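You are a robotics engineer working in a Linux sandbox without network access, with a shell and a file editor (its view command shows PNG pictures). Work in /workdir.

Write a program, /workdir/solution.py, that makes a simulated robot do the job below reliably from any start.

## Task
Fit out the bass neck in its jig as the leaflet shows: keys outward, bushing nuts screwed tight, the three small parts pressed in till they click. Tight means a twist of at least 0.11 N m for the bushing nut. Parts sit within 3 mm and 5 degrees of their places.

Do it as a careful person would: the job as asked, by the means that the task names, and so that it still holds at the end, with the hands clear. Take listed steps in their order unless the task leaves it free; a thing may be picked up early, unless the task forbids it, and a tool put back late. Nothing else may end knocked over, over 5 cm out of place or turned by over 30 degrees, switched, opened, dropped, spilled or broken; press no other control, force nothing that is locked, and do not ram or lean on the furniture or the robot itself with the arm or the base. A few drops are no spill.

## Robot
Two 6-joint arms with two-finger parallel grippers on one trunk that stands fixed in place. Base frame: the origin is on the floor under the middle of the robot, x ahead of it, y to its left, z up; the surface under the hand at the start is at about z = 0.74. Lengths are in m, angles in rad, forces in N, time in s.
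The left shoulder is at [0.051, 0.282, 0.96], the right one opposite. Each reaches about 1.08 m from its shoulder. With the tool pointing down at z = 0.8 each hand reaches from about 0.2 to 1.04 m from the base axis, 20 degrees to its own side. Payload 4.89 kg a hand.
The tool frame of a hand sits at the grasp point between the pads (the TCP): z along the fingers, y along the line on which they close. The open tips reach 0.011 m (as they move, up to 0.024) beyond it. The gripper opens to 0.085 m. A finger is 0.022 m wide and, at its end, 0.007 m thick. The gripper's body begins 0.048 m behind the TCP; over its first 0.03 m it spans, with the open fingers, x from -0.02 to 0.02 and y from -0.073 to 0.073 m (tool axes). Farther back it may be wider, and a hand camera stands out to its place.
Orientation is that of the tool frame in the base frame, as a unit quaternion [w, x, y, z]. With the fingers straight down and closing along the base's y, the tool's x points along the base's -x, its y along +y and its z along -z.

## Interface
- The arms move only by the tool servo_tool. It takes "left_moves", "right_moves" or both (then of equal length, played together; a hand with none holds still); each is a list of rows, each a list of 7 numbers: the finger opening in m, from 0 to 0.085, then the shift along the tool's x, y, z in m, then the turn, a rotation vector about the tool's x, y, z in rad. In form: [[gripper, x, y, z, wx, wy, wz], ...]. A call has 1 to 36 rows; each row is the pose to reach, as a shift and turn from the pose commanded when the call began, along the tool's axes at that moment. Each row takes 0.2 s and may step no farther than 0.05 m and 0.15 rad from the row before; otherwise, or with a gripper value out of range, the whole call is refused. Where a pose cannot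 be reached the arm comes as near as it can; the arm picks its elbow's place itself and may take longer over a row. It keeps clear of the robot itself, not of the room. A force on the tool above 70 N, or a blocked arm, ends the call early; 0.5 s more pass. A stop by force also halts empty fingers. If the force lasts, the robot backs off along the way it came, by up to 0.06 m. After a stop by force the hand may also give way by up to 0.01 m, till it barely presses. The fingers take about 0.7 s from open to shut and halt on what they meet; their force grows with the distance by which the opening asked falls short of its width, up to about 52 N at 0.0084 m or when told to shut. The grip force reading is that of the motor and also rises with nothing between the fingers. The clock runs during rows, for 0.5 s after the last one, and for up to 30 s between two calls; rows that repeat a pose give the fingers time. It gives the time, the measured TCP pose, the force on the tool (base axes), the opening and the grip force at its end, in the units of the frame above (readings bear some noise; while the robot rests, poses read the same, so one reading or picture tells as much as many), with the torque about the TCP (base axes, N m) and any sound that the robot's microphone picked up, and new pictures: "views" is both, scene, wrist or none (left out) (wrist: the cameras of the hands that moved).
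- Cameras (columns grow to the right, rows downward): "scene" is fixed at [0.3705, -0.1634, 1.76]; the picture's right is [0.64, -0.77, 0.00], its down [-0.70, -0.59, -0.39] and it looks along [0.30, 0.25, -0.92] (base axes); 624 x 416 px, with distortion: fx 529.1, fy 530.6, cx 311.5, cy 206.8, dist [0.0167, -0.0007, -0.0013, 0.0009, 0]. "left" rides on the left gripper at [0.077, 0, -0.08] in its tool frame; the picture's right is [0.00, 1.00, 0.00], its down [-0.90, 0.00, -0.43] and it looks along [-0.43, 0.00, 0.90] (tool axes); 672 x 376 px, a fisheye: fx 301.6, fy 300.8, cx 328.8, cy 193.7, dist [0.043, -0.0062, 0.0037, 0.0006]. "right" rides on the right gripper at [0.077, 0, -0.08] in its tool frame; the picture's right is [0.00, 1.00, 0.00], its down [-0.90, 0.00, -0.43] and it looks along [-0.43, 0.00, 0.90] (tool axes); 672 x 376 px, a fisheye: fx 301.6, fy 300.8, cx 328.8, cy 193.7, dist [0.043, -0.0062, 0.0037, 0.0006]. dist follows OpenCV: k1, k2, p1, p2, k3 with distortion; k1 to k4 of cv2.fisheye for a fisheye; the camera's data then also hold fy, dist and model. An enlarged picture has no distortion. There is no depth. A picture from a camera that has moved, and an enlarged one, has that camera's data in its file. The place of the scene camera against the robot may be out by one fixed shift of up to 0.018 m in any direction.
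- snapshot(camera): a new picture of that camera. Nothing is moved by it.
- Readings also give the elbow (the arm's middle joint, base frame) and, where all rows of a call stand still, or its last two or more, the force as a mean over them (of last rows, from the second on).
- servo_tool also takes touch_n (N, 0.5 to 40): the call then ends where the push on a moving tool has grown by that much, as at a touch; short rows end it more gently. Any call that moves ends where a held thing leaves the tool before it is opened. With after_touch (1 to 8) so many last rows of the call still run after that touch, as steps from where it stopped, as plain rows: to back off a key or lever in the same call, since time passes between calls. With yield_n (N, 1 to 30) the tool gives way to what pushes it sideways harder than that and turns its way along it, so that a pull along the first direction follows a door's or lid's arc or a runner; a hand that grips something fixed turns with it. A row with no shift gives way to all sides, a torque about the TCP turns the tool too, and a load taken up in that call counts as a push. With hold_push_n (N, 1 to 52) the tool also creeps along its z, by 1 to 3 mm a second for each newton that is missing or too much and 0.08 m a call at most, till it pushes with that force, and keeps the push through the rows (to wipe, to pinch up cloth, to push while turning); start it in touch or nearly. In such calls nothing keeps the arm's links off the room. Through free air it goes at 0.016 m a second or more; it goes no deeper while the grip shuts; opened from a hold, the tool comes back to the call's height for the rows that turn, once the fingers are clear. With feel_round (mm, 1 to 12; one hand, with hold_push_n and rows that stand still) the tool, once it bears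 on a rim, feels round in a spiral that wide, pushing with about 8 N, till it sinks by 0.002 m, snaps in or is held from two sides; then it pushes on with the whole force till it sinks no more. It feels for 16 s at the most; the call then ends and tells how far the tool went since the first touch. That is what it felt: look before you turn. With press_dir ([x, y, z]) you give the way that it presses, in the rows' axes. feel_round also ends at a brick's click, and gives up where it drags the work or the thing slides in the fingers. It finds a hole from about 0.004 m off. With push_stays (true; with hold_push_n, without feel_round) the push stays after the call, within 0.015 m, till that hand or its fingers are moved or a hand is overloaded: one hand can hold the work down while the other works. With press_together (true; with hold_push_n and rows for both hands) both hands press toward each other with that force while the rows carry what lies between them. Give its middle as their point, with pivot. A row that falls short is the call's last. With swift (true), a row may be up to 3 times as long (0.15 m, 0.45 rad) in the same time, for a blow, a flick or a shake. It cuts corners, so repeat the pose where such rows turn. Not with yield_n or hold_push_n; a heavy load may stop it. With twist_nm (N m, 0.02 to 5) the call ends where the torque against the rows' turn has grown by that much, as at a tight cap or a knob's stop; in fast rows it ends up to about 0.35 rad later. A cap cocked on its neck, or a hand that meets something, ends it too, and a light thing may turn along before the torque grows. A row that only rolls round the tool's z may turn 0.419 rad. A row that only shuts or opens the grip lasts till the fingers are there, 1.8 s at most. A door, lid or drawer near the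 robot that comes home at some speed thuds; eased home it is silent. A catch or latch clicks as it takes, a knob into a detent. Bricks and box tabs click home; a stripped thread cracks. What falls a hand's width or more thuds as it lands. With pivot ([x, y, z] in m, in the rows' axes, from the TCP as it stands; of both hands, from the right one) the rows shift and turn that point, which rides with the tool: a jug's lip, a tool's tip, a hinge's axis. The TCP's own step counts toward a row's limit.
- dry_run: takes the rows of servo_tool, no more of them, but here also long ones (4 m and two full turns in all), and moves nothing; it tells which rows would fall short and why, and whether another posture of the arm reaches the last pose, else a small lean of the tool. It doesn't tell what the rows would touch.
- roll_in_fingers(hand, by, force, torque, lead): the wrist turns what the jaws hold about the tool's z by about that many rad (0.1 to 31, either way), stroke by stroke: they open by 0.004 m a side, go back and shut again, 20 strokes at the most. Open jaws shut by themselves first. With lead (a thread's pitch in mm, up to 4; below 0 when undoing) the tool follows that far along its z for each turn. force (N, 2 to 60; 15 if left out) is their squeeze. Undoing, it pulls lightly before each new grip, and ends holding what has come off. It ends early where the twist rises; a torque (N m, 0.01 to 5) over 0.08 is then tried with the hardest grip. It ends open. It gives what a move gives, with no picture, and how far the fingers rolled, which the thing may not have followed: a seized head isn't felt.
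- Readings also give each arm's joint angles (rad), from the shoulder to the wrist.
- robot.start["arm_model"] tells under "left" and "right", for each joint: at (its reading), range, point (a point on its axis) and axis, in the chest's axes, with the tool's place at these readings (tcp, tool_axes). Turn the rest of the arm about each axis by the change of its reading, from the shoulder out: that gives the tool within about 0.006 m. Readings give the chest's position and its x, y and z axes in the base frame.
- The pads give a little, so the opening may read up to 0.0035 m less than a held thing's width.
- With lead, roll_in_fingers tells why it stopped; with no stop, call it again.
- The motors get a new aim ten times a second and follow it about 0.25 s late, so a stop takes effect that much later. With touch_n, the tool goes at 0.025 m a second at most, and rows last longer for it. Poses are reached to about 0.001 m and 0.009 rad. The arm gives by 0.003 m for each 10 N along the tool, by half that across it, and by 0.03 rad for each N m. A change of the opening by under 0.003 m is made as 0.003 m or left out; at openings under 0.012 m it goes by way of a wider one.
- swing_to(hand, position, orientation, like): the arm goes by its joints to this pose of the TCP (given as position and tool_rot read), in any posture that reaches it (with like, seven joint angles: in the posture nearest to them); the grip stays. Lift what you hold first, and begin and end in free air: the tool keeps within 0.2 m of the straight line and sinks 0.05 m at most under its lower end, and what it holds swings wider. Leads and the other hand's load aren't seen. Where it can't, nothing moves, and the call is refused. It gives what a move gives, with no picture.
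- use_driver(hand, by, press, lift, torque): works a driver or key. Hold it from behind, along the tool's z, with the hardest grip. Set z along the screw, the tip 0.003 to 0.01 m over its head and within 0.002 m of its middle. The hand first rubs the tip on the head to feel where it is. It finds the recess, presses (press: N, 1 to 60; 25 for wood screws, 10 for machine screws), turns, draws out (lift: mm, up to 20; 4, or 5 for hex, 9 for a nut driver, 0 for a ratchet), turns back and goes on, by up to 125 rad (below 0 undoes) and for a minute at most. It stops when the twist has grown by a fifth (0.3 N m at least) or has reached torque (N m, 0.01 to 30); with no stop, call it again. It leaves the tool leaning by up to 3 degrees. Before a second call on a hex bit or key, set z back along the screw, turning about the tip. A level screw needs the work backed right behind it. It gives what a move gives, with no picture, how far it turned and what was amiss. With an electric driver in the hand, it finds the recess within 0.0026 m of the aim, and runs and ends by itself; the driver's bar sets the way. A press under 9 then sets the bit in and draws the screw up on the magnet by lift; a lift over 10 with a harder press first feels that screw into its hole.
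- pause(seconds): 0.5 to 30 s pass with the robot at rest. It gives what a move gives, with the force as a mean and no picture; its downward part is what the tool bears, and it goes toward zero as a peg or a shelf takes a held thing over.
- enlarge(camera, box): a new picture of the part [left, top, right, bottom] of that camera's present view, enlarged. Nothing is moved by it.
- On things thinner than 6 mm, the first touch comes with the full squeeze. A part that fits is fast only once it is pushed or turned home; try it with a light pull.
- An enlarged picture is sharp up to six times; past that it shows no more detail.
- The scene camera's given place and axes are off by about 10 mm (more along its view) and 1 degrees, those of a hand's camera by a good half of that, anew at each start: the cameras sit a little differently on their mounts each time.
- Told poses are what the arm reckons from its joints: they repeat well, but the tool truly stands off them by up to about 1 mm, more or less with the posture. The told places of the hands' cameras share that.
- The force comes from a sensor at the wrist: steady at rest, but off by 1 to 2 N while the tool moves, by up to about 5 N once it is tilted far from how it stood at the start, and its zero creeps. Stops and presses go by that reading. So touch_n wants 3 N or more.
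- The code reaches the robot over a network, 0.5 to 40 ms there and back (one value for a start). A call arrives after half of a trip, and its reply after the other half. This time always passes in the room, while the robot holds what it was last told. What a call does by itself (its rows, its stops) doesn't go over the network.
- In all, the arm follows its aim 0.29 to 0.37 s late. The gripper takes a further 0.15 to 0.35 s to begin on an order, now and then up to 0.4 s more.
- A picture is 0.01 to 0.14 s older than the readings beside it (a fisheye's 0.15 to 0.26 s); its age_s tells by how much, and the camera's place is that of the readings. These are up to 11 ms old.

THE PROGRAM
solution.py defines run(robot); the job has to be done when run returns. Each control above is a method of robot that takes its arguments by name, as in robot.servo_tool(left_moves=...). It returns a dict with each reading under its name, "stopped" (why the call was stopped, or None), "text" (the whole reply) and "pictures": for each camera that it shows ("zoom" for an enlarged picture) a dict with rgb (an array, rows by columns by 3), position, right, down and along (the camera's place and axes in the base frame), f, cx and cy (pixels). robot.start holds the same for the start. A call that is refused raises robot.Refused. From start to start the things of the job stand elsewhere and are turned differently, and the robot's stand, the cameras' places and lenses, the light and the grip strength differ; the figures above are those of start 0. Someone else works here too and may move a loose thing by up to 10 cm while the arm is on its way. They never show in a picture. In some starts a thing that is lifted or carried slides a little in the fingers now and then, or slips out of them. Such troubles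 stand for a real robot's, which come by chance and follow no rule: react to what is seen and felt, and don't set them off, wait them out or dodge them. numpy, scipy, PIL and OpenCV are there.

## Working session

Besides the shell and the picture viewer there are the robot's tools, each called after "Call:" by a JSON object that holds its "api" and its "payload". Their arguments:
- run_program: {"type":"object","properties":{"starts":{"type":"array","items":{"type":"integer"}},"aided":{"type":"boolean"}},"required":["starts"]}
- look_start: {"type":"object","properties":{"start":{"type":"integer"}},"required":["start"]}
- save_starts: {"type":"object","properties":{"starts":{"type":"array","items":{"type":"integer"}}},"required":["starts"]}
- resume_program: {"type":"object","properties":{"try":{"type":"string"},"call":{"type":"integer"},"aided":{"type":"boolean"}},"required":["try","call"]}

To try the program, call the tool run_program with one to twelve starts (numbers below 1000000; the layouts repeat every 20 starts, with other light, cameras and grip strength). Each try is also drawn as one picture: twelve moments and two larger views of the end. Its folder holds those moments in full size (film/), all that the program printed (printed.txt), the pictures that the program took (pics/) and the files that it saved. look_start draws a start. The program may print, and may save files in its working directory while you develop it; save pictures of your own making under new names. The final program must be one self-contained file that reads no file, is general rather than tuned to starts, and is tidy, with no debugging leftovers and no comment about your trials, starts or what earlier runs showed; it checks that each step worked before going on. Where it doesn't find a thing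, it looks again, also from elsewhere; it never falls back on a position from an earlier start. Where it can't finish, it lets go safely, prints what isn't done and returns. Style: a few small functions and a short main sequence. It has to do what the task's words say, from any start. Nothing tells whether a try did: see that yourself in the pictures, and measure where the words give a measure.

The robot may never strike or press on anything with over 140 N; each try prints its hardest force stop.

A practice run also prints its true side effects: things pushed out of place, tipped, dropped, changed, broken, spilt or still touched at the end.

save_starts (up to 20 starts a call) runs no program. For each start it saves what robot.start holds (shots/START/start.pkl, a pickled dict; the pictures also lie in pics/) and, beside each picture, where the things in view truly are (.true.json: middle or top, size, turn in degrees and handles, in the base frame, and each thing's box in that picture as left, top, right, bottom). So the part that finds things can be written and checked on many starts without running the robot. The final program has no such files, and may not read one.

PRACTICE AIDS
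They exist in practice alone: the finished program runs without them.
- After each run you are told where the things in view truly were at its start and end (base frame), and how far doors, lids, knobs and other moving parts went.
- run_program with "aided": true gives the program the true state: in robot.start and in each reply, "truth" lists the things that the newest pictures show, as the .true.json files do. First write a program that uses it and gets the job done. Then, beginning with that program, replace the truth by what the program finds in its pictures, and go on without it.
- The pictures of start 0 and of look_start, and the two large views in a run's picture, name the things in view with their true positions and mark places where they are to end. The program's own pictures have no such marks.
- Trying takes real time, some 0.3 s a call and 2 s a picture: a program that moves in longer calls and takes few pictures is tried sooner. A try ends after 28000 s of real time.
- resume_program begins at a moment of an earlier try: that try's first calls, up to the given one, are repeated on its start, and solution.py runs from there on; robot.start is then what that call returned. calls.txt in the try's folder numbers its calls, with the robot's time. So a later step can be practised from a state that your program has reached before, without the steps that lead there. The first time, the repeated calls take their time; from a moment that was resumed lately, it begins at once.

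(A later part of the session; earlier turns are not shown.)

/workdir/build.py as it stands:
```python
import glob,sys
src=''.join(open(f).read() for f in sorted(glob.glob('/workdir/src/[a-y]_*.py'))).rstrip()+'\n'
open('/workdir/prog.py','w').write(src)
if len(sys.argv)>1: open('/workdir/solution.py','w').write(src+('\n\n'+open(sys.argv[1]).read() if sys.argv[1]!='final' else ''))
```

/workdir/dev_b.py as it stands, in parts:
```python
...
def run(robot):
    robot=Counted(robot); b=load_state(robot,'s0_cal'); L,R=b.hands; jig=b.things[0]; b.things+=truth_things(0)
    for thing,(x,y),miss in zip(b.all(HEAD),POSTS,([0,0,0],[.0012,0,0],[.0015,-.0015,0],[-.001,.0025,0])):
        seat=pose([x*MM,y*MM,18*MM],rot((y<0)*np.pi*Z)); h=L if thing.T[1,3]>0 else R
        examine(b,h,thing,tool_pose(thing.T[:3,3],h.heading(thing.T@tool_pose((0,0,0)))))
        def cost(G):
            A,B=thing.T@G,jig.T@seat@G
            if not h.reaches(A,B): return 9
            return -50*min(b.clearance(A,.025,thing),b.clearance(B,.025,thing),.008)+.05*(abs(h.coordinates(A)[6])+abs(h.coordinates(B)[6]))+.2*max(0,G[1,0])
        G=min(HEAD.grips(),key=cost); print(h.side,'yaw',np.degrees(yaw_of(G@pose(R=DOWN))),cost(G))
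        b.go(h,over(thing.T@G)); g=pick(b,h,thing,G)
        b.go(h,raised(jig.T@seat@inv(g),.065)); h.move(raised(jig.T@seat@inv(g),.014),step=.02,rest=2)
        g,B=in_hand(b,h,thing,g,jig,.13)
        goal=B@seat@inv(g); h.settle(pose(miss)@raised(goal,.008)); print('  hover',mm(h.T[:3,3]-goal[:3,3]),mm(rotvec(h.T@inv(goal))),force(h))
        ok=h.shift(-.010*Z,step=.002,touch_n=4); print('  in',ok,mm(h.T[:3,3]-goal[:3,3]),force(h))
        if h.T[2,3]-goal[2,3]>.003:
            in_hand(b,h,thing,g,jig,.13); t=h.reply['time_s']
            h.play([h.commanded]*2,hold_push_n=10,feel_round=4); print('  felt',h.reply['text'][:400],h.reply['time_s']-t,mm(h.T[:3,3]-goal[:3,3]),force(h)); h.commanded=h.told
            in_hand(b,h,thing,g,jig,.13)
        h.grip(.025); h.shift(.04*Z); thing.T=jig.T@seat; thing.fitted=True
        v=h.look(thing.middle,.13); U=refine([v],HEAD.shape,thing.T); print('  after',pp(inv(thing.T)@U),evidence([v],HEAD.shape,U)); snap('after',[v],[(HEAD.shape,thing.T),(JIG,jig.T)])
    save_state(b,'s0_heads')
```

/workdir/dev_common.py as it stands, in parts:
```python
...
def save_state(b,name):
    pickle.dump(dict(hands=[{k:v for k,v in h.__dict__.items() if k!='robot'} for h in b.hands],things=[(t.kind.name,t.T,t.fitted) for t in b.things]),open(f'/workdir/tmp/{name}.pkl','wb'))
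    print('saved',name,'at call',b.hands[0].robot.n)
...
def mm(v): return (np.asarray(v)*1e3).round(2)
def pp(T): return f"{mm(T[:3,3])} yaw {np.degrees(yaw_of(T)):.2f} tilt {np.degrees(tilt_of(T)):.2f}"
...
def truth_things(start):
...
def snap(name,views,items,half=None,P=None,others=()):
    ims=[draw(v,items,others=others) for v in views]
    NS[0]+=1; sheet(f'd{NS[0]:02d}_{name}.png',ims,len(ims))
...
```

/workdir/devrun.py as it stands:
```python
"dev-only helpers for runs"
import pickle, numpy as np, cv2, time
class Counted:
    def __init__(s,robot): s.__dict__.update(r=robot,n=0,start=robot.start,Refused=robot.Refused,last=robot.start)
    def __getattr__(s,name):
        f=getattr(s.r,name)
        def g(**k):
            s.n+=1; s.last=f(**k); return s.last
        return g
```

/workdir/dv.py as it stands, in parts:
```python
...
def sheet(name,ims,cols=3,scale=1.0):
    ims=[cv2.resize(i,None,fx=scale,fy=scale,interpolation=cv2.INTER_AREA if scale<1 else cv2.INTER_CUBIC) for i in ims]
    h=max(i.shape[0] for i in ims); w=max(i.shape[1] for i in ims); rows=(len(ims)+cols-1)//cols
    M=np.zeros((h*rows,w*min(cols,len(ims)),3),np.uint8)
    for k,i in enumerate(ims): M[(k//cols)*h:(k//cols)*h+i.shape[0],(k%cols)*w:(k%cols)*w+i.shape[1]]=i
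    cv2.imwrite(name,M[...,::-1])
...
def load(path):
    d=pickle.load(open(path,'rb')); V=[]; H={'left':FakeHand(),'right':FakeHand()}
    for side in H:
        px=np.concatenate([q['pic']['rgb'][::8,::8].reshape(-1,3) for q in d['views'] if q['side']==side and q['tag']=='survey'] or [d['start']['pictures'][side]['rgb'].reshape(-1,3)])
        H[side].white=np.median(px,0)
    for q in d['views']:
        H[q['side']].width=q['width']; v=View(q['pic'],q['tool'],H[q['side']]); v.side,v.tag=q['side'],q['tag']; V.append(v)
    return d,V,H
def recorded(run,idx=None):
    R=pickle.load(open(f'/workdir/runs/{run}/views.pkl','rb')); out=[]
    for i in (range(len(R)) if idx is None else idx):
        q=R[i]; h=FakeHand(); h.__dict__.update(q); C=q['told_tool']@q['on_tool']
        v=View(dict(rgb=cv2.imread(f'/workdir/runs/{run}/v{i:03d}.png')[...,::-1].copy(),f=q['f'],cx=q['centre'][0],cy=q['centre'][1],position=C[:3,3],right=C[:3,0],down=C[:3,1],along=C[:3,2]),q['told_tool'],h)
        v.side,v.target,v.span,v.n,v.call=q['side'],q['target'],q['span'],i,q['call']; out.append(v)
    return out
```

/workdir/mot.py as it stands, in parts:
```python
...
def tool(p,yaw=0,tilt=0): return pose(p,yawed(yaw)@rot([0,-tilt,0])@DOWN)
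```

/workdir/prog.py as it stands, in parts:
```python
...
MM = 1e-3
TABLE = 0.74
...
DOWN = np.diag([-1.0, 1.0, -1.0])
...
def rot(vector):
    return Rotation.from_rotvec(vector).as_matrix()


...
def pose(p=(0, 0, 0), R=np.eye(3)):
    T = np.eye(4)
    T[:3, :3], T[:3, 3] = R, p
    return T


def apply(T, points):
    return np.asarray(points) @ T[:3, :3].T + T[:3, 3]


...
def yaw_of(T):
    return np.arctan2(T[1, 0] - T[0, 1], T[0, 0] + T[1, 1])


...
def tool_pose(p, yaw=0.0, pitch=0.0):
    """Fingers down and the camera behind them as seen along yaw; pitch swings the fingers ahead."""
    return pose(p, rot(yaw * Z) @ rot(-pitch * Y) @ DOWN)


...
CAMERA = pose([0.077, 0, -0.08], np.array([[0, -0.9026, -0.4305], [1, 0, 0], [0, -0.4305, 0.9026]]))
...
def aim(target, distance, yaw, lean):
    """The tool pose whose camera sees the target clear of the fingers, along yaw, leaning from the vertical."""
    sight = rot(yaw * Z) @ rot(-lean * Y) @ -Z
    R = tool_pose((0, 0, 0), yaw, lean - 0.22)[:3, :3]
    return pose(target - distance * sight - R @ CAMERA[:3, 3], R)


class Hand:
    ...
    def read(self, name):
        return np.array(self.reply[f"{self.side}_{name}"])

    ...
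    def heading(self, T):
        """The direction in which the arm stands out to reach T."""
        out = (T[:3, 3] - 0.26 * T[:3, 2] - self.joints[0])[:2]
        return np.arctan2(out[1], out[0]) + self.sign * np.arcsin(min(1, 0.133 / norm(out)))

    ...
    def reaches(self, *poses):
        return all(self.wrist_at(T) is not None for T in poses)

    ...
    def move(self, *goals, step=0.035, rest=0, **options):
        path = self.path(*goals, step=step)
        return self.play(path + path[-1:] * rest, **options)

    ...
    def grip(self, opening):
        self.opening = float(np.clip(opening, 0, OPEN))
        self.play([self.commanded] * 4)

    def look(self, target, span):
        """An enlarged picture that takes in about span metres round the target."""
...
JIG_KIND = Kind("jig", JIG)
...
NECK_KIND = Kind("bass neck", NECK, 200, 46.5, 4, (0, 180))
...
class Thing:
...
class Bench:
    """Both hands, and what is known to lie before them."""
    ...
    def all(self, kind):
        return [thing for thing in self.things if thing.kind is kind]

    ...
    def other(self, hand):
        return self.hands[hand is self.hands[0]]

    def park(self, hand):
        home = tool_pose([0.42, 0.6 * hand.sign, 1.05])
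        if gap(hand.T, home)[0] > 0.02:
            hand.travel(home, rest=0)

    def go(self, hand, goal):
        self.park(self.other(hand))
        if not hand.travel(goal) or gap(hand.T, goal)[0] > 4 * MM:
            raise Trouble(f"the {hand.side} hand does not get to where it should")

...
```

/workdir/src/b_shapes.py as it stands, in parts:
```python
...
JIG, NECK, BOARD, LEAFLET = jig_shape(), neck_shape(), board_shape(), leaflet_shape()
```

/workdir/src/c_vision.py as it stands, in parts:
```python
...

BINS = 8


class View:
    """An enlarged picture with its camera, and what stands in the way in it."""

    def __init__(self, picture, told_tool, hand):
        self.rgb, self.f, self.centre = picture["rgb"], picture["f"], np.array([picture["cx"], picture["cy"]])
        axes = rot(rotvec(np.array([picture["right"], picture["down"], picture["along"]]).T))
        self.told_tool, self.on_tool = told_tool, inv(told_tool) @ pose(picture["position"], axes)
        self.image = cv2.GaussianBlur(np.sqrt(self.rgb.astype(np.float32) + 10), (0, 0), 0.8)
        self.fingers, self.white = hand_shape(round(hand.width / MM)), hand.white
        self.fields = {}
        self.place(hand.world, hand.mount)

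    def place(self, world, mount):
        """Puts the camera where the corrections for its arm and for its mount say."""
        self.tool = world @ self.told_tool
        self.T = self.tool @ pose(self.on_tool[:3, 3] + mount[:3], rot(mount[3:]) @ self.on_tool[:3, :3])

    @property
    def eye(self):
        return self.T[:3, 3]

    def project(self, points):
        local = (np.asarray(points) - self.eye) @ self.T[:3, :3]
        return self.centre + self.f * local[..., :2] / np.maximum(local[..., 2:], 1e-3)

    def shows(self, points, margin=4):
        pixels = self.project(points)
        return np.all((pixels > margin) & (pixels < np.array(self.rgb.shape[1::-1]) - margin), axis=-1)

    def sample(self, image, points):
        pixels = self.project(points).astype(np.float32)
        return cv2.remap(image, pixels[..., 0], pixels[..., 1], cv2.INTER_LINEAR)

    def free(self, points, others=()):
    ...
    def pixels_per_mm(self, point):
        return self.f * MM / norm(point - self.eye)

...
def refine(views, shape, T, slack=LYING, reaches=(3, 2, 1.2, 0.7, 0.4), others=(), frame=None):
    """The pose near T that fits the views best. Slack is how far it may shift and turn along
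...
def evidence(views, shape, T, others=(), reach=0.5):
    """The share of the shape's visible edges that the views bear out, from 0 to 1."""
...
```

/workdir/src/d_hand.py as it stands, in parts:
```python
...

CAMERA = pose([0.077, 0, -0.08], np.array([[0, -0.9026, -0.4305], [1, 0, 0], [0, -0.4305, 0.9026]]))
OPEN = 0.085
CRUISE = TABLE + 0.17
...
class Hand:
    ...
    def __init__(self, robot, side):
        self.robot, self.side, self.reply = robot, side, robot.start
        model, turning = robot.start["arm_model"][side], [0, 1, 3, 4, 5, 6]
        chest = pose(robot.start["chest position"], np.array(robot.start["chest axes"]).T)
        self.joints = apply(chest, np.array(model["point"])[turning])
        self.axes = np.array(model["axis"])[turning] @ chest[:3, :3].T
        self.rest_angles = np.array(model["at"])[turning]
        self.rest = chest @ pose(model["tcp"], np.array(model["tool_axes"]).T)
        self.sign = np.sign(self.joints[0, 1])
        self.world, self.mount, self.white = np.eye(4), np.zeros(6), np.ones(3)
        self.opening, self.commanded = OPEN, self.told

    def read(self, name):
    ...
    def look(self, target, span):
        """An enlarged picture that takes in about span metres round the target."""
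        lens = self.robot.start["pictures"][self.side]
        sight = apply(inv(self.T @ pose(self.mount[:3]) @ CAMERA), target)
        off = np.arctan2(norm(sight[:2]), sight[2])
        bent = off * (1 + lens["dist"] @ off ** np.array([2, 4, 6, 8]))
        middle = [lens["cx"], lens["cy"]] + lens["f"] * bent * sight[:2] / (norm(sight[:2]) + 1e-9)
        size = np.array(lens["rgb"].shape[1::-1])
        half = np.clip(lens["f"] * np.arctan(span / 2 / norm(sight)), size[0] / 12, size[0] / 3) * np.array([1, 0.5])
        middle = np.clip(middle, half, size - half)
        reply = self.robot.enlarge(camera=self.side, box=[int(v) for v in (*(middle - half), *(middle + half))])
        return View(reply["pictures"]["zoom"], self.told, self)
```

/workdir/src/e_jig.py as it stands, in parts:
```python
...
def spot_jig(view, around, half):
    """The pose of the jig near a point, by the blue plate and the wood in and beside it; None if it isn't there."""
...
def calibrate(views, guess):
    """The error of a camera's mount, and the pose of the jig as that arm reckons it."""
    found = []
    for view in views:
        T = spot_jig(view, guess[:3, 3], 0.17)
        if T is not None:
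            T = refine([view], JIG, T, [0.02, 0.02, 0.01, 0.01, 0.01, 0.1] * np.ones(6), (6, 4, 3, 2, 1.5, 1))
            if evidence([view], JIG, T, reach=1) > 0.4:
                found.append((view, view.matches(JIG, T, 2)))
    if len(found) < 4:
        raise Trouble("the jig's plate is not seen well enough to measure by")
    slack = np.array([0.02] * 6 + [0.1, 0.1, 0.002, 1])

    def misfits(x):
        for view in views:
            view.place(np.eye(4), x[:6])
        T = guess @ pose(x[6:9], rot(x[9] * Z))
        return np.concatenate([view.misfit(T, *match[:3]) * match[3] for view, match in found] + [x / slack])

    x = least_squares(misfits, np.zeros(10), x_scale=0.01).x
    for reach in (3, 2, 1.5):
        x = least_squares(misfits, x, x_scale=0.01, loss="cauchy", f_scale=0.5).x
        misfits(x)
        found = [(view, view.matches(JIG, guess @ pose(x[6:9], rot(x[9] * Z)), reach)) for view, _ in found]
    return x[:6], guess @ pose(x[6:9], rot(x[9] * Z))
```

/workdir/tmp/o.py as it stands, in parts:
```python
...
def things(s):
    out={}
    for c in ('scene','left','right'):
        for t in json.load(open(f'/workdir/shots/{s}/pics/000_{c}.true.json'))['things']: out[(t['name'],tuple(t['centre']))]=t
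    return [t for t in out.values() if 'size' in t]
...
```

Call:
{"api": "resume_program", "payload": {"try": "007_start0", "call": 42, "aided": true}}

```text
start 0: the program ran to its end; ended at 331 s after 115 calls; force stops 0; side effects: none; picture: runs/010_start0/film.png
truly, at the start (base frame, m): bass neck middle [0.852, -0.143, 0.752], turned -92.0 degrees; machine head middle [0.557, 0.3, 0.766], turned 11.0 degrees; machine head middle [0.527, 0.037, 0.766], turned 172.0 degrees; machine head middle [0.733, -0.308, 0.766], turned 85.0 degrees; machine head middle [0.612, -0.299, 0.766], turned 46.0 degrees; bushing nut middle [0.58, 0.039, 0.748], turned -167.0 degrees; bushing nut middle [0.645, 0.37, 0.748], turned -40.0 degrees; bushing nut middle [0.844, 0.142, 0.748], turned -134.0 degrees; bushing nut middle [0.571, -0.04, 0.748], turned -160.0 degrees; string nut middle [0.861, 0.208, 0.743], turned -142.0 degrees; truss rod cover middle [0.498, 0.157, 0.744], turned -152.0 degrees; string retainer middle [0.617, 0.079, 0.749], turned -111.0 degrees; parts board middle [0.755, 0.321, 0.749], turned -90.0 degrees
truly, at the end (base frame, m): bass neck middle [0.852, -0.143, 0.752], turned -92.0 degrees; machine head middle [0.76, 0.178, 0.785], turned -89.0 degrees; machine head middle [0.664, 0.178, 0.785], turned 90.0 degrees; machine head middle [0.76, 0.126, 0.785], turned -88.0 degrees; machine head middle [0.664, 0.126, 0.785], turned 89.0 degrees; bushing nut middle [0.58, 0.039, 0.748], turned -167.0 degrees; bushing nut middle [0.645, 0.37, 0.748], turned -40.0 degrees; bushing nut middle [0.844, 0.142, 0.748], turned -134.0 degrees; bushing nut middle [0.571, -0.04, 0.748], turned -160.0 degrees; string nut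 middle [0.861, 0.208, 0.743], turned -142.0 degrees; truss rod cover middle [0.498, 0.157, 0.744], turned -152.0 degrees; string retainer middle [0.617, 0.079, 0.749], turned -111.0 degrees; parts board middle [0.755, 0.321, 0.749], turned -90.0 degrees; bass neck leaflet middle [1.017, 0.029, 0.879], turned -94.0 degrees; bass body middle [0.736, 0.577, 0.767], turned -90.0 degrees
tilt 0.00 0.7381368046519954
left yaw 180.0 -0.31500135185925904
  grip 9.4 36.8 [-0.4 -0.3 -0.1]
  in hand 6 [0.47 0.46 0.43 0.43] d [ 0.66  0.16 -0.13] [ 0.75 14.3  -4.35] base d [ 0.13 -0.06  0.01] e 0.66
  hover [ 1.2  -0.14  8.05] [-1.71 -1.41 -2.13] [-0.3 -0.2 -0.4]
  in False [ 1.5  -0.24  6.65] [-0.3 -0.4  0.5]
  in hand 7 [0.46 0.47 0.47 0.41] d [-1.89  0.32 -0.16] [  -4.3  -174.69   19.3 ] base d [ 0.07 -0.21  0.05] e 0.64
  felt time_s: 193.5
left_position: [0.6875, 0.1766, 0.8084]
left_tool_rot: [0.006, 0.711, 0.703, -0.006]
left_contact_force: [0.1, -0.2, 1.4]
left_mean force: [-1.27, -0.36, 6.92]
left_wrist_torque: [0.03, -0.01, -0.01]
left_grip_width: 0.0094
left_grip_force: 36.6
left_joint angles: [0.164, 0.646, 0.0, 1.614, 2.262, 1.553, -1.419]
left_elbow: [0.3109, 0.3721, 1.299]
right_position: [0.4205, -0.5996, 1. 5.5 [-1.3  -0.14  0.15] [ 0.1 -0.2  1.4]
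  in hand 8 [0.57 0.47 0.5  0.47] d [-0.07  0.64  0.23] [ 0.07 -4.66 -3.08] base d [0.05 0.09 0.03] e 0.60
  after [-0.3  -0.41  0.  ] yaw 0.57 tilt 0.00 0.7210800778977373
right yaw 29.999999999999996 -0.24736969028805808
  grip 9.4 37.3 [-0.6 -0.4  0.1]
  in hand 12 [0.37 0.34 0.38 0.43] d [ 0.48 -0.48  0.23] [ 6.29  0.21 54.43] base d [-0.37 -0.21  0.04] e 0.61
  hover [ 1.67 -1.22  8.09] [ 1.16  0.91 -1.5 ] [-0.1  0.2 -0.4]
  in False [ 1.77 -0.72  0.19] [0.2 0.8 0.7]
  after [ 0.78  0.16 -0.  ] yaw 1.29 tilt 0.00 0.6619212254447384
right yaw 0.0 -0.2820212304736709
  grip 9.4 35.4 [0.2 0.2 0.1]
  in hand 16 [0.34 0.3  0.35 0.31] d [-0.9   0.13  0.1 ] [-2.22  8.89 -1.29] base d [-0.1  -0.32  0.  ] e 0.68
  hover [-0.78  2.73  7.72] [ 0.59  3.   -1.22] [ 0.   0.  -0.4]
  in False [-0.58  2.83  6.52] [-0.3  0.3  0.8]
  in hand 17 [0.39 0.4  0.35 0.34] d [ 5.74  0.49 -0.88] [ -4.61 163.51  57.82] base d [-0.23 -0.01 -0.01] e 0.68
  felt time_s: 326.9
left_position: [0.4232, 0.5994, 1.0494]
left_tool_rot: [0.001, 0.001, 1.0, -0.001]
left_contact_force: [-0.4, 0.0, -0.2]
left_mean force: [-0.44, -0.04, -0.25]
left_wrist_torque: [-0.03, -0.06, 0.01]
left_grip_width: 0.025
left_grip_force: 0.0
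left_joint angles: [-0.796, -0.241, 0.0, 2.019, 1.778, 1.569, -0.799]
left_elbow: [-0.0059, 0.3429, 1.3731]
right_position: [0.6875, 0.1236, 0 17.599999999999966 [ 1.32 -0.87 -0.38] [-1.9 -1.5  7.1]
  in hand 18 [0.34 0.29 0.29 0.32] d [-0.01 -0.13 -0.05] [ 1.91  2.58 -2.48] base d [-0.3  -0.07 -0.01] e 0.72
  after [-0.1   0.38  0.  ] yaw -1.09 tilt 0.00 0.6506446453107431
saved s0_heads at call 115
```

```bash
cd /workdir && head -12 runs/010_start0/printed.txt | cut -c1-600
```

```text
left yaw 29.999999999999996 -0.31220311329501094
  grip 9.4 36.0 [-0.6 -0.4  0.1]
  in hand 2 [0.33 0.44 0.55 0.47] d [-1.58  0.73 -0.1 ] [ -7.35  -2.92 -22.11] base d [-0.14  0.26 -0.02] e 0.90
  hover [0.7  0.5  8.59] [ 2.66 -1.49  3.52] [ 0.1 -0.1 -0.6]
  in False [-0.2  -0.1   0.59] [-0.4 -0.2  0.7]
  after [-0.22  0.39 -0.  ] yaw 0.33 tilt 0.00 0.7381368046519954
left yaw 180.0 -0.31500135185925904
  grip 9.4 36.8 [-0.4 -0.3 -0.1]
  in hand 6 [0.47 0.46 0.43 0.43] d [ 0.66  0.16 -0.13] [ 0.75 14.3  -4.35] base d [ 0.13 -0.06  0.01] e 0.66
  hover [ 1.2  -0.14  8.05] [-1.71 -1.41 -2.13] [-0.3 -0.2 -0.4]
  in False [ 1.5  -0.24  6.65] [-0.3 -0.4  0.5]
  in hand 7 [0.46 0.47 0.47 0.41] d [-1.89  0.32 -0.16] [  -4.3  -174.69   19.3 ] base d [ 0.07 -0.21  0.05] e 0.64
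```

```bash
cd /workdir && python3 -c "
from dv import *
import glob
f=sorted(glob.glob('runs/010_start0/d*_hand.png')); print(f)
sheet('tmp/m.png',[cv2.imread(f[i])[...,::-1][160:560,130:560] for i in (0,1,2,4,5,6)],3,1.1)"
```

```text
['runs/010_start0/d02_hand.png', 'runs/010_start0/d05_hand.png', 'runs/010_start0/d06_hand.png', 'runs/010_start0/d07_hand.png', 'runs/010_start0/d10_hand.png', 'runs/010_start0/d13_hand.png', 'runs/010_start0/d14_hand.png', 'runs/010_start0/d15_hand.png']
```

View /workdir/tmp/m.png

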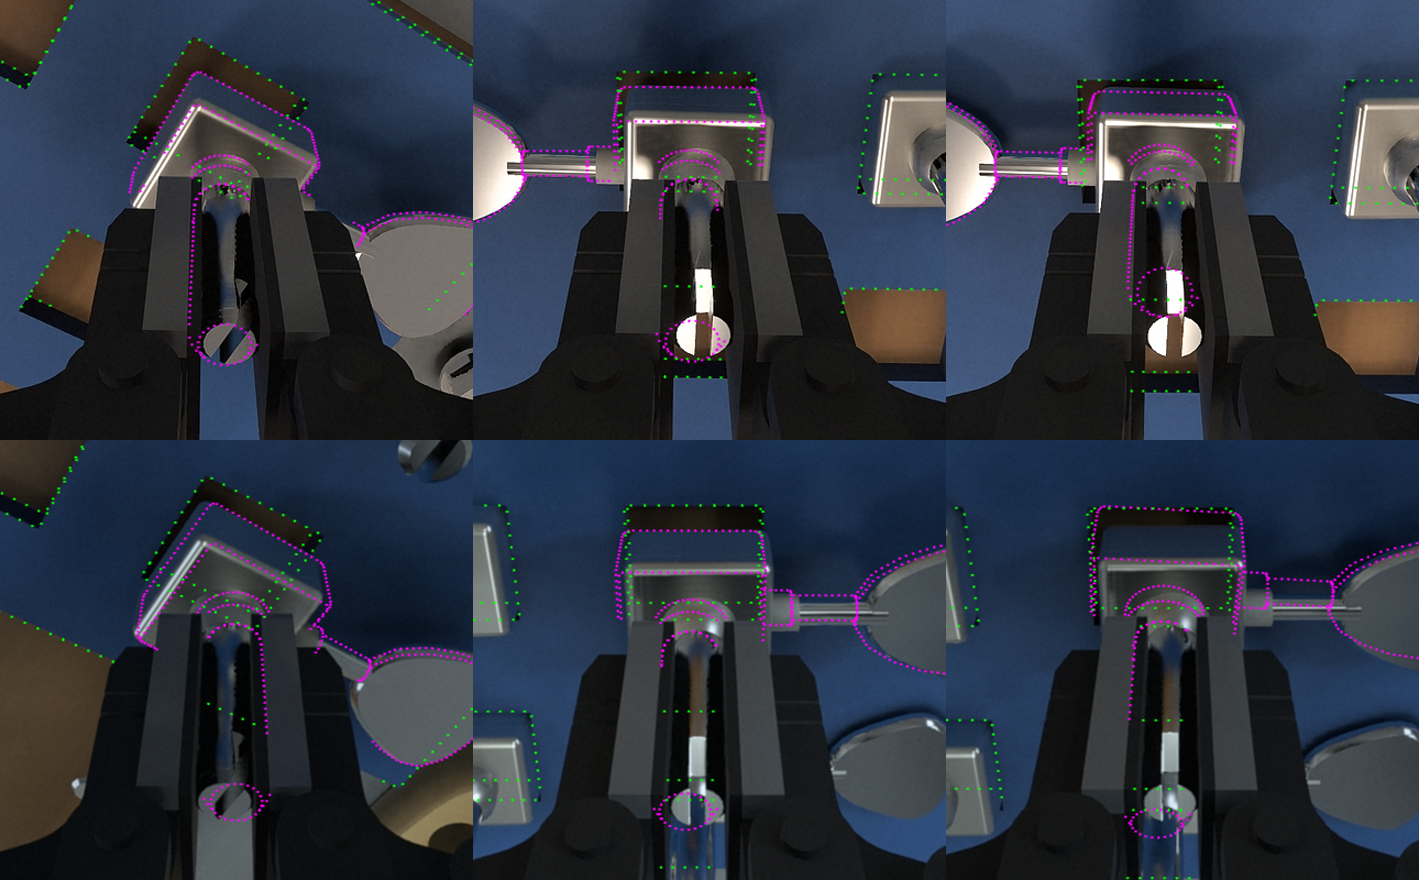

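```bash
cd /workdir && python3 - <<'EOF'
s=open('src/e_jig.py').read()
s=s.replace("slack = np.array([0.02] * 6 + [0.1, 0.1, 0.002, 1])","slack = np.array([0.02] * 6 + [0.1, 0.1, 0.002, 0.002, 0.002, 1])")
s=s.replace("rot(x[9] * Z)","rot(x[9:])").replace("np.zeros(10)","np.zeros(12)")
open('src/e_jig.py','w').write(s)
EOF
cat > dev_a.py <<'EOF'
exec(open('/workdir/dev_common.py').read())
import json
def run(robot):
    robot=Counted(robot); b=Bench(robot); L,R=b.hands
    pickle.dump(dict(robot.start),open('/workdir/tmp/start_s0.pkl','wb'))
    b.go(L,aim(np.array([.62,.1,TABLE]),.4,0,.2)); v=L.look([.62,.1,TABLE],.55); v.white=np.median(v.rgb.reshape(-1,3),0)
    J=spot_jig(v,[.62,.1],.35); P=J[:3,3]+24*MM*Z; jig=None
    for h in (L,R):
        views=[]; y=h.heading(tool_pose(P)); b.park(b.other(h))
        poses=[tool_pose(P+.2*Z,y+a) for a in (2.35,.8,-.8,-2.35)]+[tool_pose(P+.05*Z,y+a) for a in (-2.35,-.8,.8,2.35)]
        poses+=[tool_pose(P+.13*Z+d*Y,y) for d in (-.09,.09)]+[aim(P,.24,y+a,.8) for a in (-.7,.7)]
        for k,T in enumerate(poses):
            if not h.reaches(T): print('skip',k); continue
            if k==0: b.go(h,T)
            else: h.move(T,rest=2)
            views.append(h.look(P,.25))
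        h.white=np.median(np.concatenate([v.rgb[::8,::8].reshape(-1,3) for v in views[:4]]),0)
        for v in views: v.white=L.white if 0 else np.median(v.rgb[::8,::8].reshape(-1,3)*0+robot.start['pictures'][h.side]['rgb'][94:280,200:470].reshape(-1,3).mean(0),0)
        h.mount,T=calibrate(views,J); print(h.side,mm(h.mount),pp(T),h.white,views[0].white)
        if jig is None: jig=pose([*T[:2,3],TABLE],rot(yaw_of(T)*Z))
        h.world=pose(jig[:3,3]-T[:3,3])
        h.grip(.02); v=h.look(apply(h.T,[0,0,.005]),.08); snap('fing',[v],[]); h.grip(.085)
    b.things=[Thing(JIG_KIND,jig)]
    save_state(b,'s0_cal')
EOF
python3 build.py dev_a.py
```

```text
(no output)
```

Call:
{"api": "run_program", "payload": {"starts": [0], "aided": true}}

```text
start 0: the program ran to its end; ended at 155 s after 64 calls; force stops 0; side effects: none; picture: runs/011_start0/film.png
truly, at the start (base frame, m): bass neck middle [0.852, -0.143, 0.752], turned -92.0 degrees; machine head middle [0.557, 0.3, 0.766], turned 11.0 degrees; machine head middle [0.527, 0.037, 0.766], turned 172.0 degrees; machine head middle [0.733, -0.308, 0.766], turned 85.0 degrees; machine head middle [0.612, -0.299, 0.766], turned 46.0 degrees; bushing nut middle [0.58, 0.039, 0.748], turned -167.0 degrees; bushing nut middle [0.645, 0.37, 0.748], turned -40.0 degrees; bushing nut middle [0.844, 0.142, 0.748], turned -134.0 degrees; bushing nut middle [0.571, -0.04, 0.748], turned -160.0 degrees; string nut middle [0.861, 0.208, 0.743], turned -142.0 degrees; truss rod cover middle [0.498, 0.157, 0.744], turned -152.0 degrees; string retainer middle [0.617, 0.079, 0.749], turned -111.0 degrees; parts board middle [0.755, 0.321, 0.749], turned -90.0 degrees
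truly, at the end (base frame, m): bass neck middle [0.852, -0.143, 0.752], turned -92.0 degrees; machine head middle [0.557, 0.3, 0.766], turned 11.0 degrees; machine head middle [0.527, 0.037, 0.766], turned 172.0 degrees; machine head middle [0.733, -0.308, 0.766], turned 85.0 degrees; machine head middle [0.612, -0.299, 0.766], turned 46.0 degrees; bushing nut middle [0.58, 0.039, 0.748], turned -167.0 degrees; bushing nut middle [0.645, 0.37, 0.748], turned -40.0 degrees; bushing nut middle [0.844, 0.142, 0.748], turned -134.0 degrees; bushing nut middle [0.571, -0.04, 0.748], turned -160.0 degrees; string nut middle [0.861, 0.208, 0.743], turned -142.0 degrees; truss rod cover middle [0.498, 0.157, 0.744], turned -152.0 degrees; string retainer middle [0.617, 0.079, 0.749], turned -111.0 degrees; parts board middle [0.755, 0.321, 0.749], turned -90.0 degrees; bass neck leaflet middle [1.017, 0.029, 0.879], turned -94.0 degrees; bass body middle [0.736, 0.577, 0.767], turned -90.0 degrees
left [ -7.68  -4.23   1.69   7.07   3.17 -13.08] [713.75 150.6  739.6 ] yaw -90.05 tilt 0.19 [ 93.  88. 102.] [110.3874 111.0921 111.448 ]
skip 9
right [11.99  1.06 -4.24 -0.82 -0.88 -6.65] [711.2  151.61 739.83] yaw -90.07 tilt 0.16 [ 81.  84. 107.] [115.9022 121.0696 118.9341]
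saved s0_cal at call 64
```

```bash
cd /workdir && cat > t7.py <<'EOF'
from dv import *
ims=[]
for v in recorded('011_start0',[13,25])+recorded('010_start0',[6,16]):
    im=cv2.resize(((v.rgb/255.)**.6*255).astype(np.uint8),None,fx=1,fy=1); w=(.02 if len(ims)<2 else .0094)
    for y in (-w/2-.007,-w/2,0,w/2,w/2+.007):
        a,b=v.project(apply(v.tool,[[.011,y,.024],[.011,y,-.0135]])); cv2.line(im,tuple((a*16).astype(int)),tuple((b*16).astype(int)),(255,0,255),1,cv2.LINE_AA,4)
    a,b=v.project(apply(v.tool,[[.011,-.02,.024],[.011,.02,.024]])); cv2.line(im,tuple((a*16).astype(int)),tuple((b*16).astype(int)),(0,255,0),1,cv2.LINE_AA,4)
    ims.append(im[200:620,100:570]); print(v.pixels_per_mm(v.tool[:3,3]))
sheet('tmp/m.png',ims,2,1.2)
EOF
python3 t7.py
```

```text
8.317355655694739
8.01558079579289
6.5577075477905735
6.118706661382963
```

View /workdir/tmp/m.png

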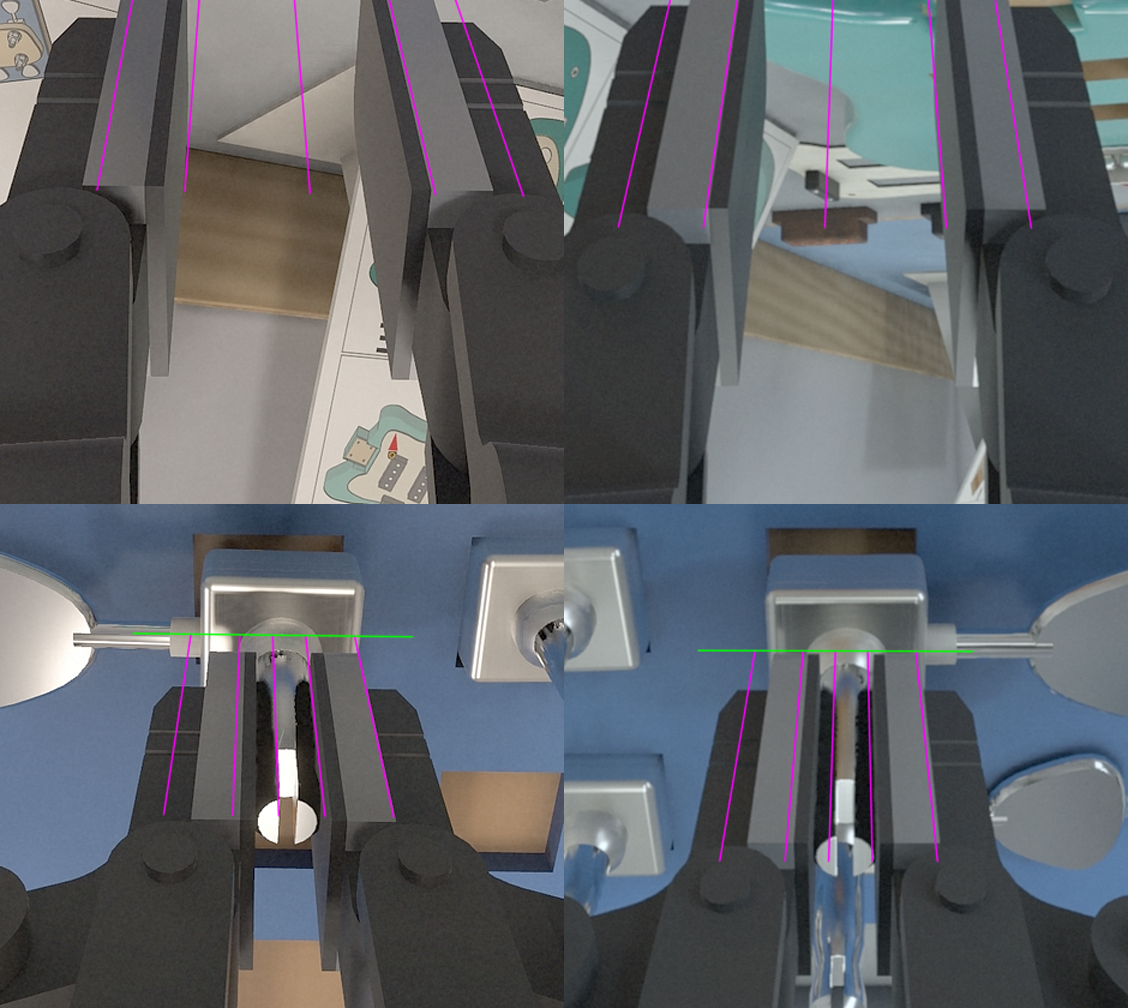

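```bash
cd /workdir && python3 -c "
from dv import *
for v in recorded('011_start0'): print(v.n,v.side,(v.on_tool[:3,3]*1e3).round(2),'yaw %.2f'%yaw_of(v.told_tool@pose(R=DOWN)),v.told_tool[:3,3], v.f)
for v in recorded('010_start0',[6,16]): print(v.n,v.side,(v.on_tool[:3,3]*1e3).round(2),'yaw %.2f'%yaw_of(v.told_tool@pose(R=DOWN)))
"; cat runs/011_start0/pics/$(ls runs/011_start0/pics | head -1)
```

```text
0 left [ 75.51  -1.1  -79.91] yaw 0.00 [0.6159 0.1003 1.0503] 448.7
1 left [ 78.82  -0.72 -80.09] yaw 2.15 [0.7079 0.1557 0.9642] 751.0
2 left [ 76.1   -1.97 -79.96] yaw 0.61 [0.7079 0.1555 0.9645] 751.3
3 left [ 74.91   0.77 -79.85] yaw -0.99 [0.7078 0.1553 0.9641] 747.9
4 left [ 77.73   1.57 -79.71] yaw -2.54 [0.7081 0.1547 0.9641] 751.0
5 left [ 77.66   1.58 -79.56] yaw -2.54 [0.708  0.1552 0.8141] 390.0
6 left [ 75.37   0.63 -79.8 ] yaw -1.00 [0.7078 0.1551 0.8142] 388.3
7 left [ 76.13  -1.74 -79.8 ] yaw 0.60 [0.7077 0.1549 0.8141] 389.5
8 left [ 78.86  -0.67 -79.85] yaw 2.15 [0.7081 0.1552 0.814 ] 388.8
9 left [ 75.01  -0.94 -79.8 ] yaw -0.19 [0.7081 0.0653 0.894 ] 504.2
10 left [ 75.07  -0.64 -79.9 ] yaw -0.19 [0.7073 0.245  0.8945] 562.7
11 left [ 75.42   0.51 -78.69] yaw -0.90 [0.668  0.2056 0.9064] 607.7
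12 left [ 76.41  -1.74 -79.45] yaw 0.51 [0.652  0.1244 0.9066] 604.5
13 left [ 76.33  -1.78 -79.4 ] yaw 0.51 [0.652  0.1244 0.9066] 863.9
14 right [ 75.35   0.47 -78.53] yaw 2.92 [0.7081 0.1555 0.9644] 751.0
15 right [ 77.54   1.72 -78.41] yaw 1.37 [0.7079 0.1556 0.9643] 750.2
16 right [ 78.38  -0.39 -78.37] yaw -0.23 [0.7076 0.1557 0.9642] 751.3
17 right [ 76.5   -1.49 -78.67] yaw -1.78 [0.7073 0.1558 0.9642] 752.1
18 right [ 76.32  -1.86 -78.87] yaw -1.78 [0.708  0.156  0.8139] 389.1
19 right [ 78.73  -0.63 -78.61] yaw -0.23 [0.7085 0.1555 0.8141] 388.8
20 right [ 77.62   1.76 -78.65] yaw 1.37 [0.7084 0.1557 0.8142] 389.1
21 right [ 74.83   0.75 -78.83] yaw 2.92 [0.708  0.1557 0.8139] 388.8
22 right [ 78.42   0.45 -78.9 ] yaw 0.57 [0.7078 0.0662 0.8945] 610.2
23 right [ 79.01  -0.24 -79.83] yaw -0.13 [0.6443 0.1636 0.9068] 608.4
24 right [ 78.41   1.69 -79.33] yaw 1.27 [0.6889 0.0946 0.9067] 605.5
25 right [ 78.33   1.72 -79.28] yaw 1.27 [0.6889 0.0946 0.9067] 986.3
6 left [ 75.92   1.41 -79.71] yaw -1.58
16 right [ 77.12   1.59 -78.59] yaw 1.57
{"position": [0.56, 0.2462, 1.1609], "right": [0.0037, 1.0, -0.0002], "down": [0.9027, -0.0033, 0.4304], "along": [0.4304, -0.0018, -0.9027], "f": 301.6, "cx": 328.8, "cy": 193.7, "fy": 300.8, "dist": [0.043, -0.0062, 0.0037, 0.0006], "model": "fisheye", "age_s": 0.238}
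```

```bash
cd /workdir && cat > t8.py <<'EOF'
from dv import *
for s in (5,19,14):
    d,V,H=load(f'runs/006_start{s}/data.pkl')
    for side in H:
        vs=[v for v in V if v.side==side]
        D=np.array([v.told_tool[:3,:3]@(v.on_tool[:3,3]-CAMERA[:3,3]) for v in vs])*1e3; P=np.array([v.told_tool[:3,3] for v in vs])
        A=np.c_[np.ones(len(P)),P-P.mean(0)]; c=np.linalg.lstsq(A,D,rcond=None)[0]
        print(s,side,D.mean(0).round(2),D.std(0).round(2),'after linear',(D-A@c).std(0).round(2))
V=recorded('011_start0'); J=pose([.712,.151,.74],rot(-np.pi/2*Z))
for side in ('left','right'):
  for mode in ('told','tool'):
    vs=[v for v in recorded('011_start0',range(1,13) if side=='left' else range(14,25))]
    for v in vs:
        v.white=np.array([112.,114,113])
        if mode=='tool': v.on_tool[:3,3]=CAMERA[:3,3]
        v.place(np.eye(4),np.zeros(6))
    m,T=calibrate(vs,J)
    E=np.array([(1e3*(refine([v],JIG,T,reaches=(1,1,.7),frame=T)-T)[:2,3]) for v in vs])
    print(side,mode,(m*1e3).round(2),T[:3,3],'rms',E.std(0).round(2))
EOF
python3 t8.py
```

```text
5 left [ 0.79  1.67 -0.11] [0.2  0.18 0.17] after linear [0.19 0.17 0.16]
5 right [ 0.55 -1.55 -1.21] [0.13 0.16 0.17] after linear [0.13 0.16 0.16]
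19 left [-0.02 -1.16 -0.2 ] [0.14 0.21 0.13] after linear [0.13 0.19 0.12]
19 right [-0.72  0.85 -0.89] [0.16 0.11 0.21] after linear [0.14 0.09 0.16]
14 left [-0.1  -1.56 -0.11] [0.13 0.19 0.16] after linear [0.12 0.14 0.15]
14 right [-0.64  1.08 -1.09] [0.14 0.13 0.18] after linear [0.11 0.08 0.17]
left told [ -7.68  -4.23   1.69   7.06   3.17 -13.08] [0.7138 0.1506 0.7396] rms [0.1  0.12]
left tool [ -7.54  -4.21   1.69   7.28   2.04 -12.83] [0.7121 0.1517 0.7399] rms [0.1  0.17]
right told [11.99  1.06 -4.24 -0.82 -0.88 -6.65] [0.7112 0.1516 0.7398] rms [0.13 0.16]
right tool [11.82  1.26 -4.33 -1.4  -0.5  -3.2 ] [0.7129 0.1518 0.7412] rms [0.12 0.16]
```

```bash
cd /workdir && python3 - <<'EOF'
s=open('src/c_vision.py').read()
s=s.replace('''    def __init__(self, picture, told_tool, hand):''','''    def __init__(self, picture, told_axes, hand):''')
s=s.replace('''        self.told_tool, self.on_tool = told_tool, inv(told_tool) @ pose(picture["position"], axes)
''','''        self.told_tool = pose(picture["position"] - told_axes @ CAMERA[:3, 3], told_axes)
        self.on_tool = pose(CAMERA[:3, 3], told_axes.T @ axes)
''')
s=s.replace("BINS = 8\n","BINS = 8\nCAMERA = pose([0.077, 0, -0.08], np.array([[0, -0.9026, -0.4305], [1, 0, 0], [0, -0.4305, 0.9026]]))\n")
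open('src/c_vision.py','w').write(s)
s=open('src/d_hand.py').read()
s=s.replace("CAMERA = pose([0.077, 0, -0.08], np.array([[0, -0.9026, -0.4305], [1, 0, 0], [0, -0.4305, 0.9026]]))\n","")
s=s.replace('''        self.opening, self.commanded = OPEN, self.told
''','''        self.offsets = [robot.start["pictures"][side]["position"] - apply(self.reading, CAMERA[:3, 3])]
        self.opening, self.commanded = OPEN, self.told
''')
s=s.replace('''    @property
    def told(self):
        return pose(self.read("position"), Rotation.from_quat(self.read("tool_rot")[[1, 2, 3, 0]]).as_matrix())
''','''    @property
    def reading(self):
        return pose(self.read("position"), Rotation.from_quat(self.read("tool_rot")[[1, 2, 3, 0]]).as_matrix())

    @property
    def told(self):
        """The reading, less the offset by which it stands off the camera's told place."""
        return pose(np.mean(self.offsets, 0)) @ self.reading
''')
s=s.replace('''        reply = self.robot.enlarge(camera=self.side, box=[int(v) for v in (*(middle - half), *(middle + half))])
        return View(reply["pictures"]["zoom"], self.told, self)
''','''        box = [int(v) for v in (*(middle - half), *(middle + half))]
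        picture = self.robot.enlarge(camera=self.side, box=box)["pictures"]["zoom"]
        self.offsets.append(picture["position"] - apply(self.reading, CAMERA[:3, 3]))
        return View(picture, self.told[:3, :3], self)
''')
open('src/d_hand.py','w').write(s)
s=open('dv.py').read()
s=s.replace("View(q['pic'],q['tool'],","View(q['pic'],q['tool'][:3,:3],").replace("along=C[:3,2]),q['told_tool'],h)","along=C[:3,2]),q['told_tool'][:3,:3],h)")
open('dv.py','w').write(s)
EOF
python3 build.py; cat > t7.py <<'EOF'
from dv import *
ims=[]
M={'left':np.array([-7.68,-4.23,1.69,7.06,3.17,-13.08])*1e-3,'right':np.array([11.99,1.06,-4.24,-.82,-.88,-6.65])*1e-3}
for v in recorded('011_start0',[13,25])+recorded('010_start0',[6,16]):
    v.place(np.eye(4),M[v.side])
    im=cv2.resize(((v.rgb/255.)**.6*255).astype(np.uint8),None,fx=1,fy=1); w=(.02 if len(ims)<2 else .0094)
    for y in (-w/2-.007,-w/2,0,w/2,w/2+.007):
        a,b=v.project(apply(v.tool,[[.011,y,.024],[.011,y,-.0135]])); cv2.line(im,tuple((a*16).astype(int)),tuple((b*16).astype(int)),(255,0,255),1,cv2.LINE_AA,4)
    a,b=v.project(apply(v.tool,[[.011,-.02,.024],[.011,.02,.024]])); cv2.line(im,tuple((a*16).astype(int)),tuple((b*16).astype(int)),(0,255,0),1,cv2.LINE_AA,4)
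    ims.append(im[100:420,130:540] if len(ims)<2 else im[220:540,130:540])
sheet('tmp/m.png',ims,2,1.2)
EOF
python3 t7.py
```

```text
(no output)
```

View /workdir/tmp/m.png

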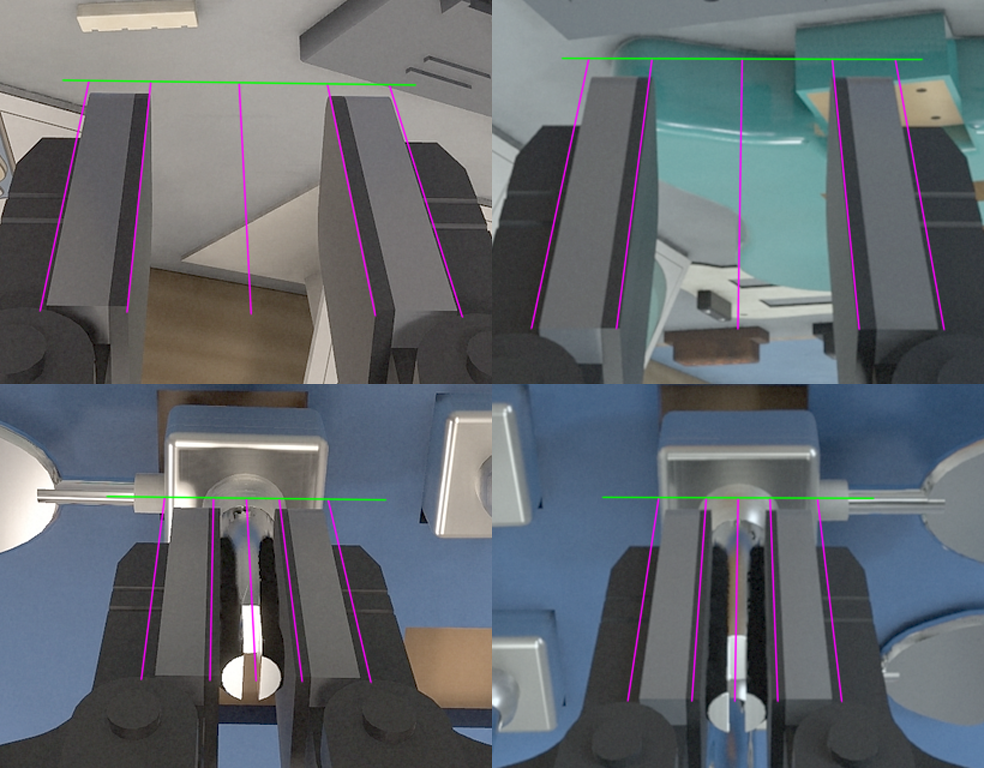

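```bash
cd /workdir && python3 - <<'EOF'
a=open('dev_a.py').read(); b=open('dev_b.py').read()
helpers=b[:b.index("def run(robot)")]
open('dev_h.py','w').write(helpers)
cal=a[a.index("def run(robot)"):].replace("        h.grip(.02); v=h.look(apply(h.T,[0,0,.005]),.08); snap('fing',[v],[]); h.grip(.085)\n","")
heads=b[b.index("def run(robot)"):].split('\n',2)[2].replace("([0,0,0],[.0012,0,0],[.0015,-.0015,0],[-.001,.0025,0])","np.zeros((4,3))").replace("h.reply['text'][:400]","h.reply['text'][-300:]")
neck='''
    neck=b.all(NECK_KIND)[0]; h=R; sh=NECK
    views=[]
    for x in (.02,.2,.36):
        P=apply(neck.T,[x,0,.02]); b.go(h,aim(P,.25,0,.45)); views.append(h.look(P,.25))
    neck.T=refine(views,sh,neck.T,reaches=(4,3,2,1,.6,.4)); print('neck',pp(neck.T),evidence(views,sh,neck.T)); snap('neck',views,[(sh,neck.T)])
    save_state(b,'s0_neck0')
'''
open('dev_d.py','w').write("exec(open('/workdir/dev_h.py').read())\n"+cal+"    jig=b.things[0]; b.things+=truth_things(0)\n"+heads+neck)
EOF
sed -i 's/^exec(open(.\/workdir\/dev_common.py.).read())$/exec(open("\/workdir\/dev_common.py").read())/' dev_h.py; python3 build.py dev_d.py
```

```text
(no output)
```

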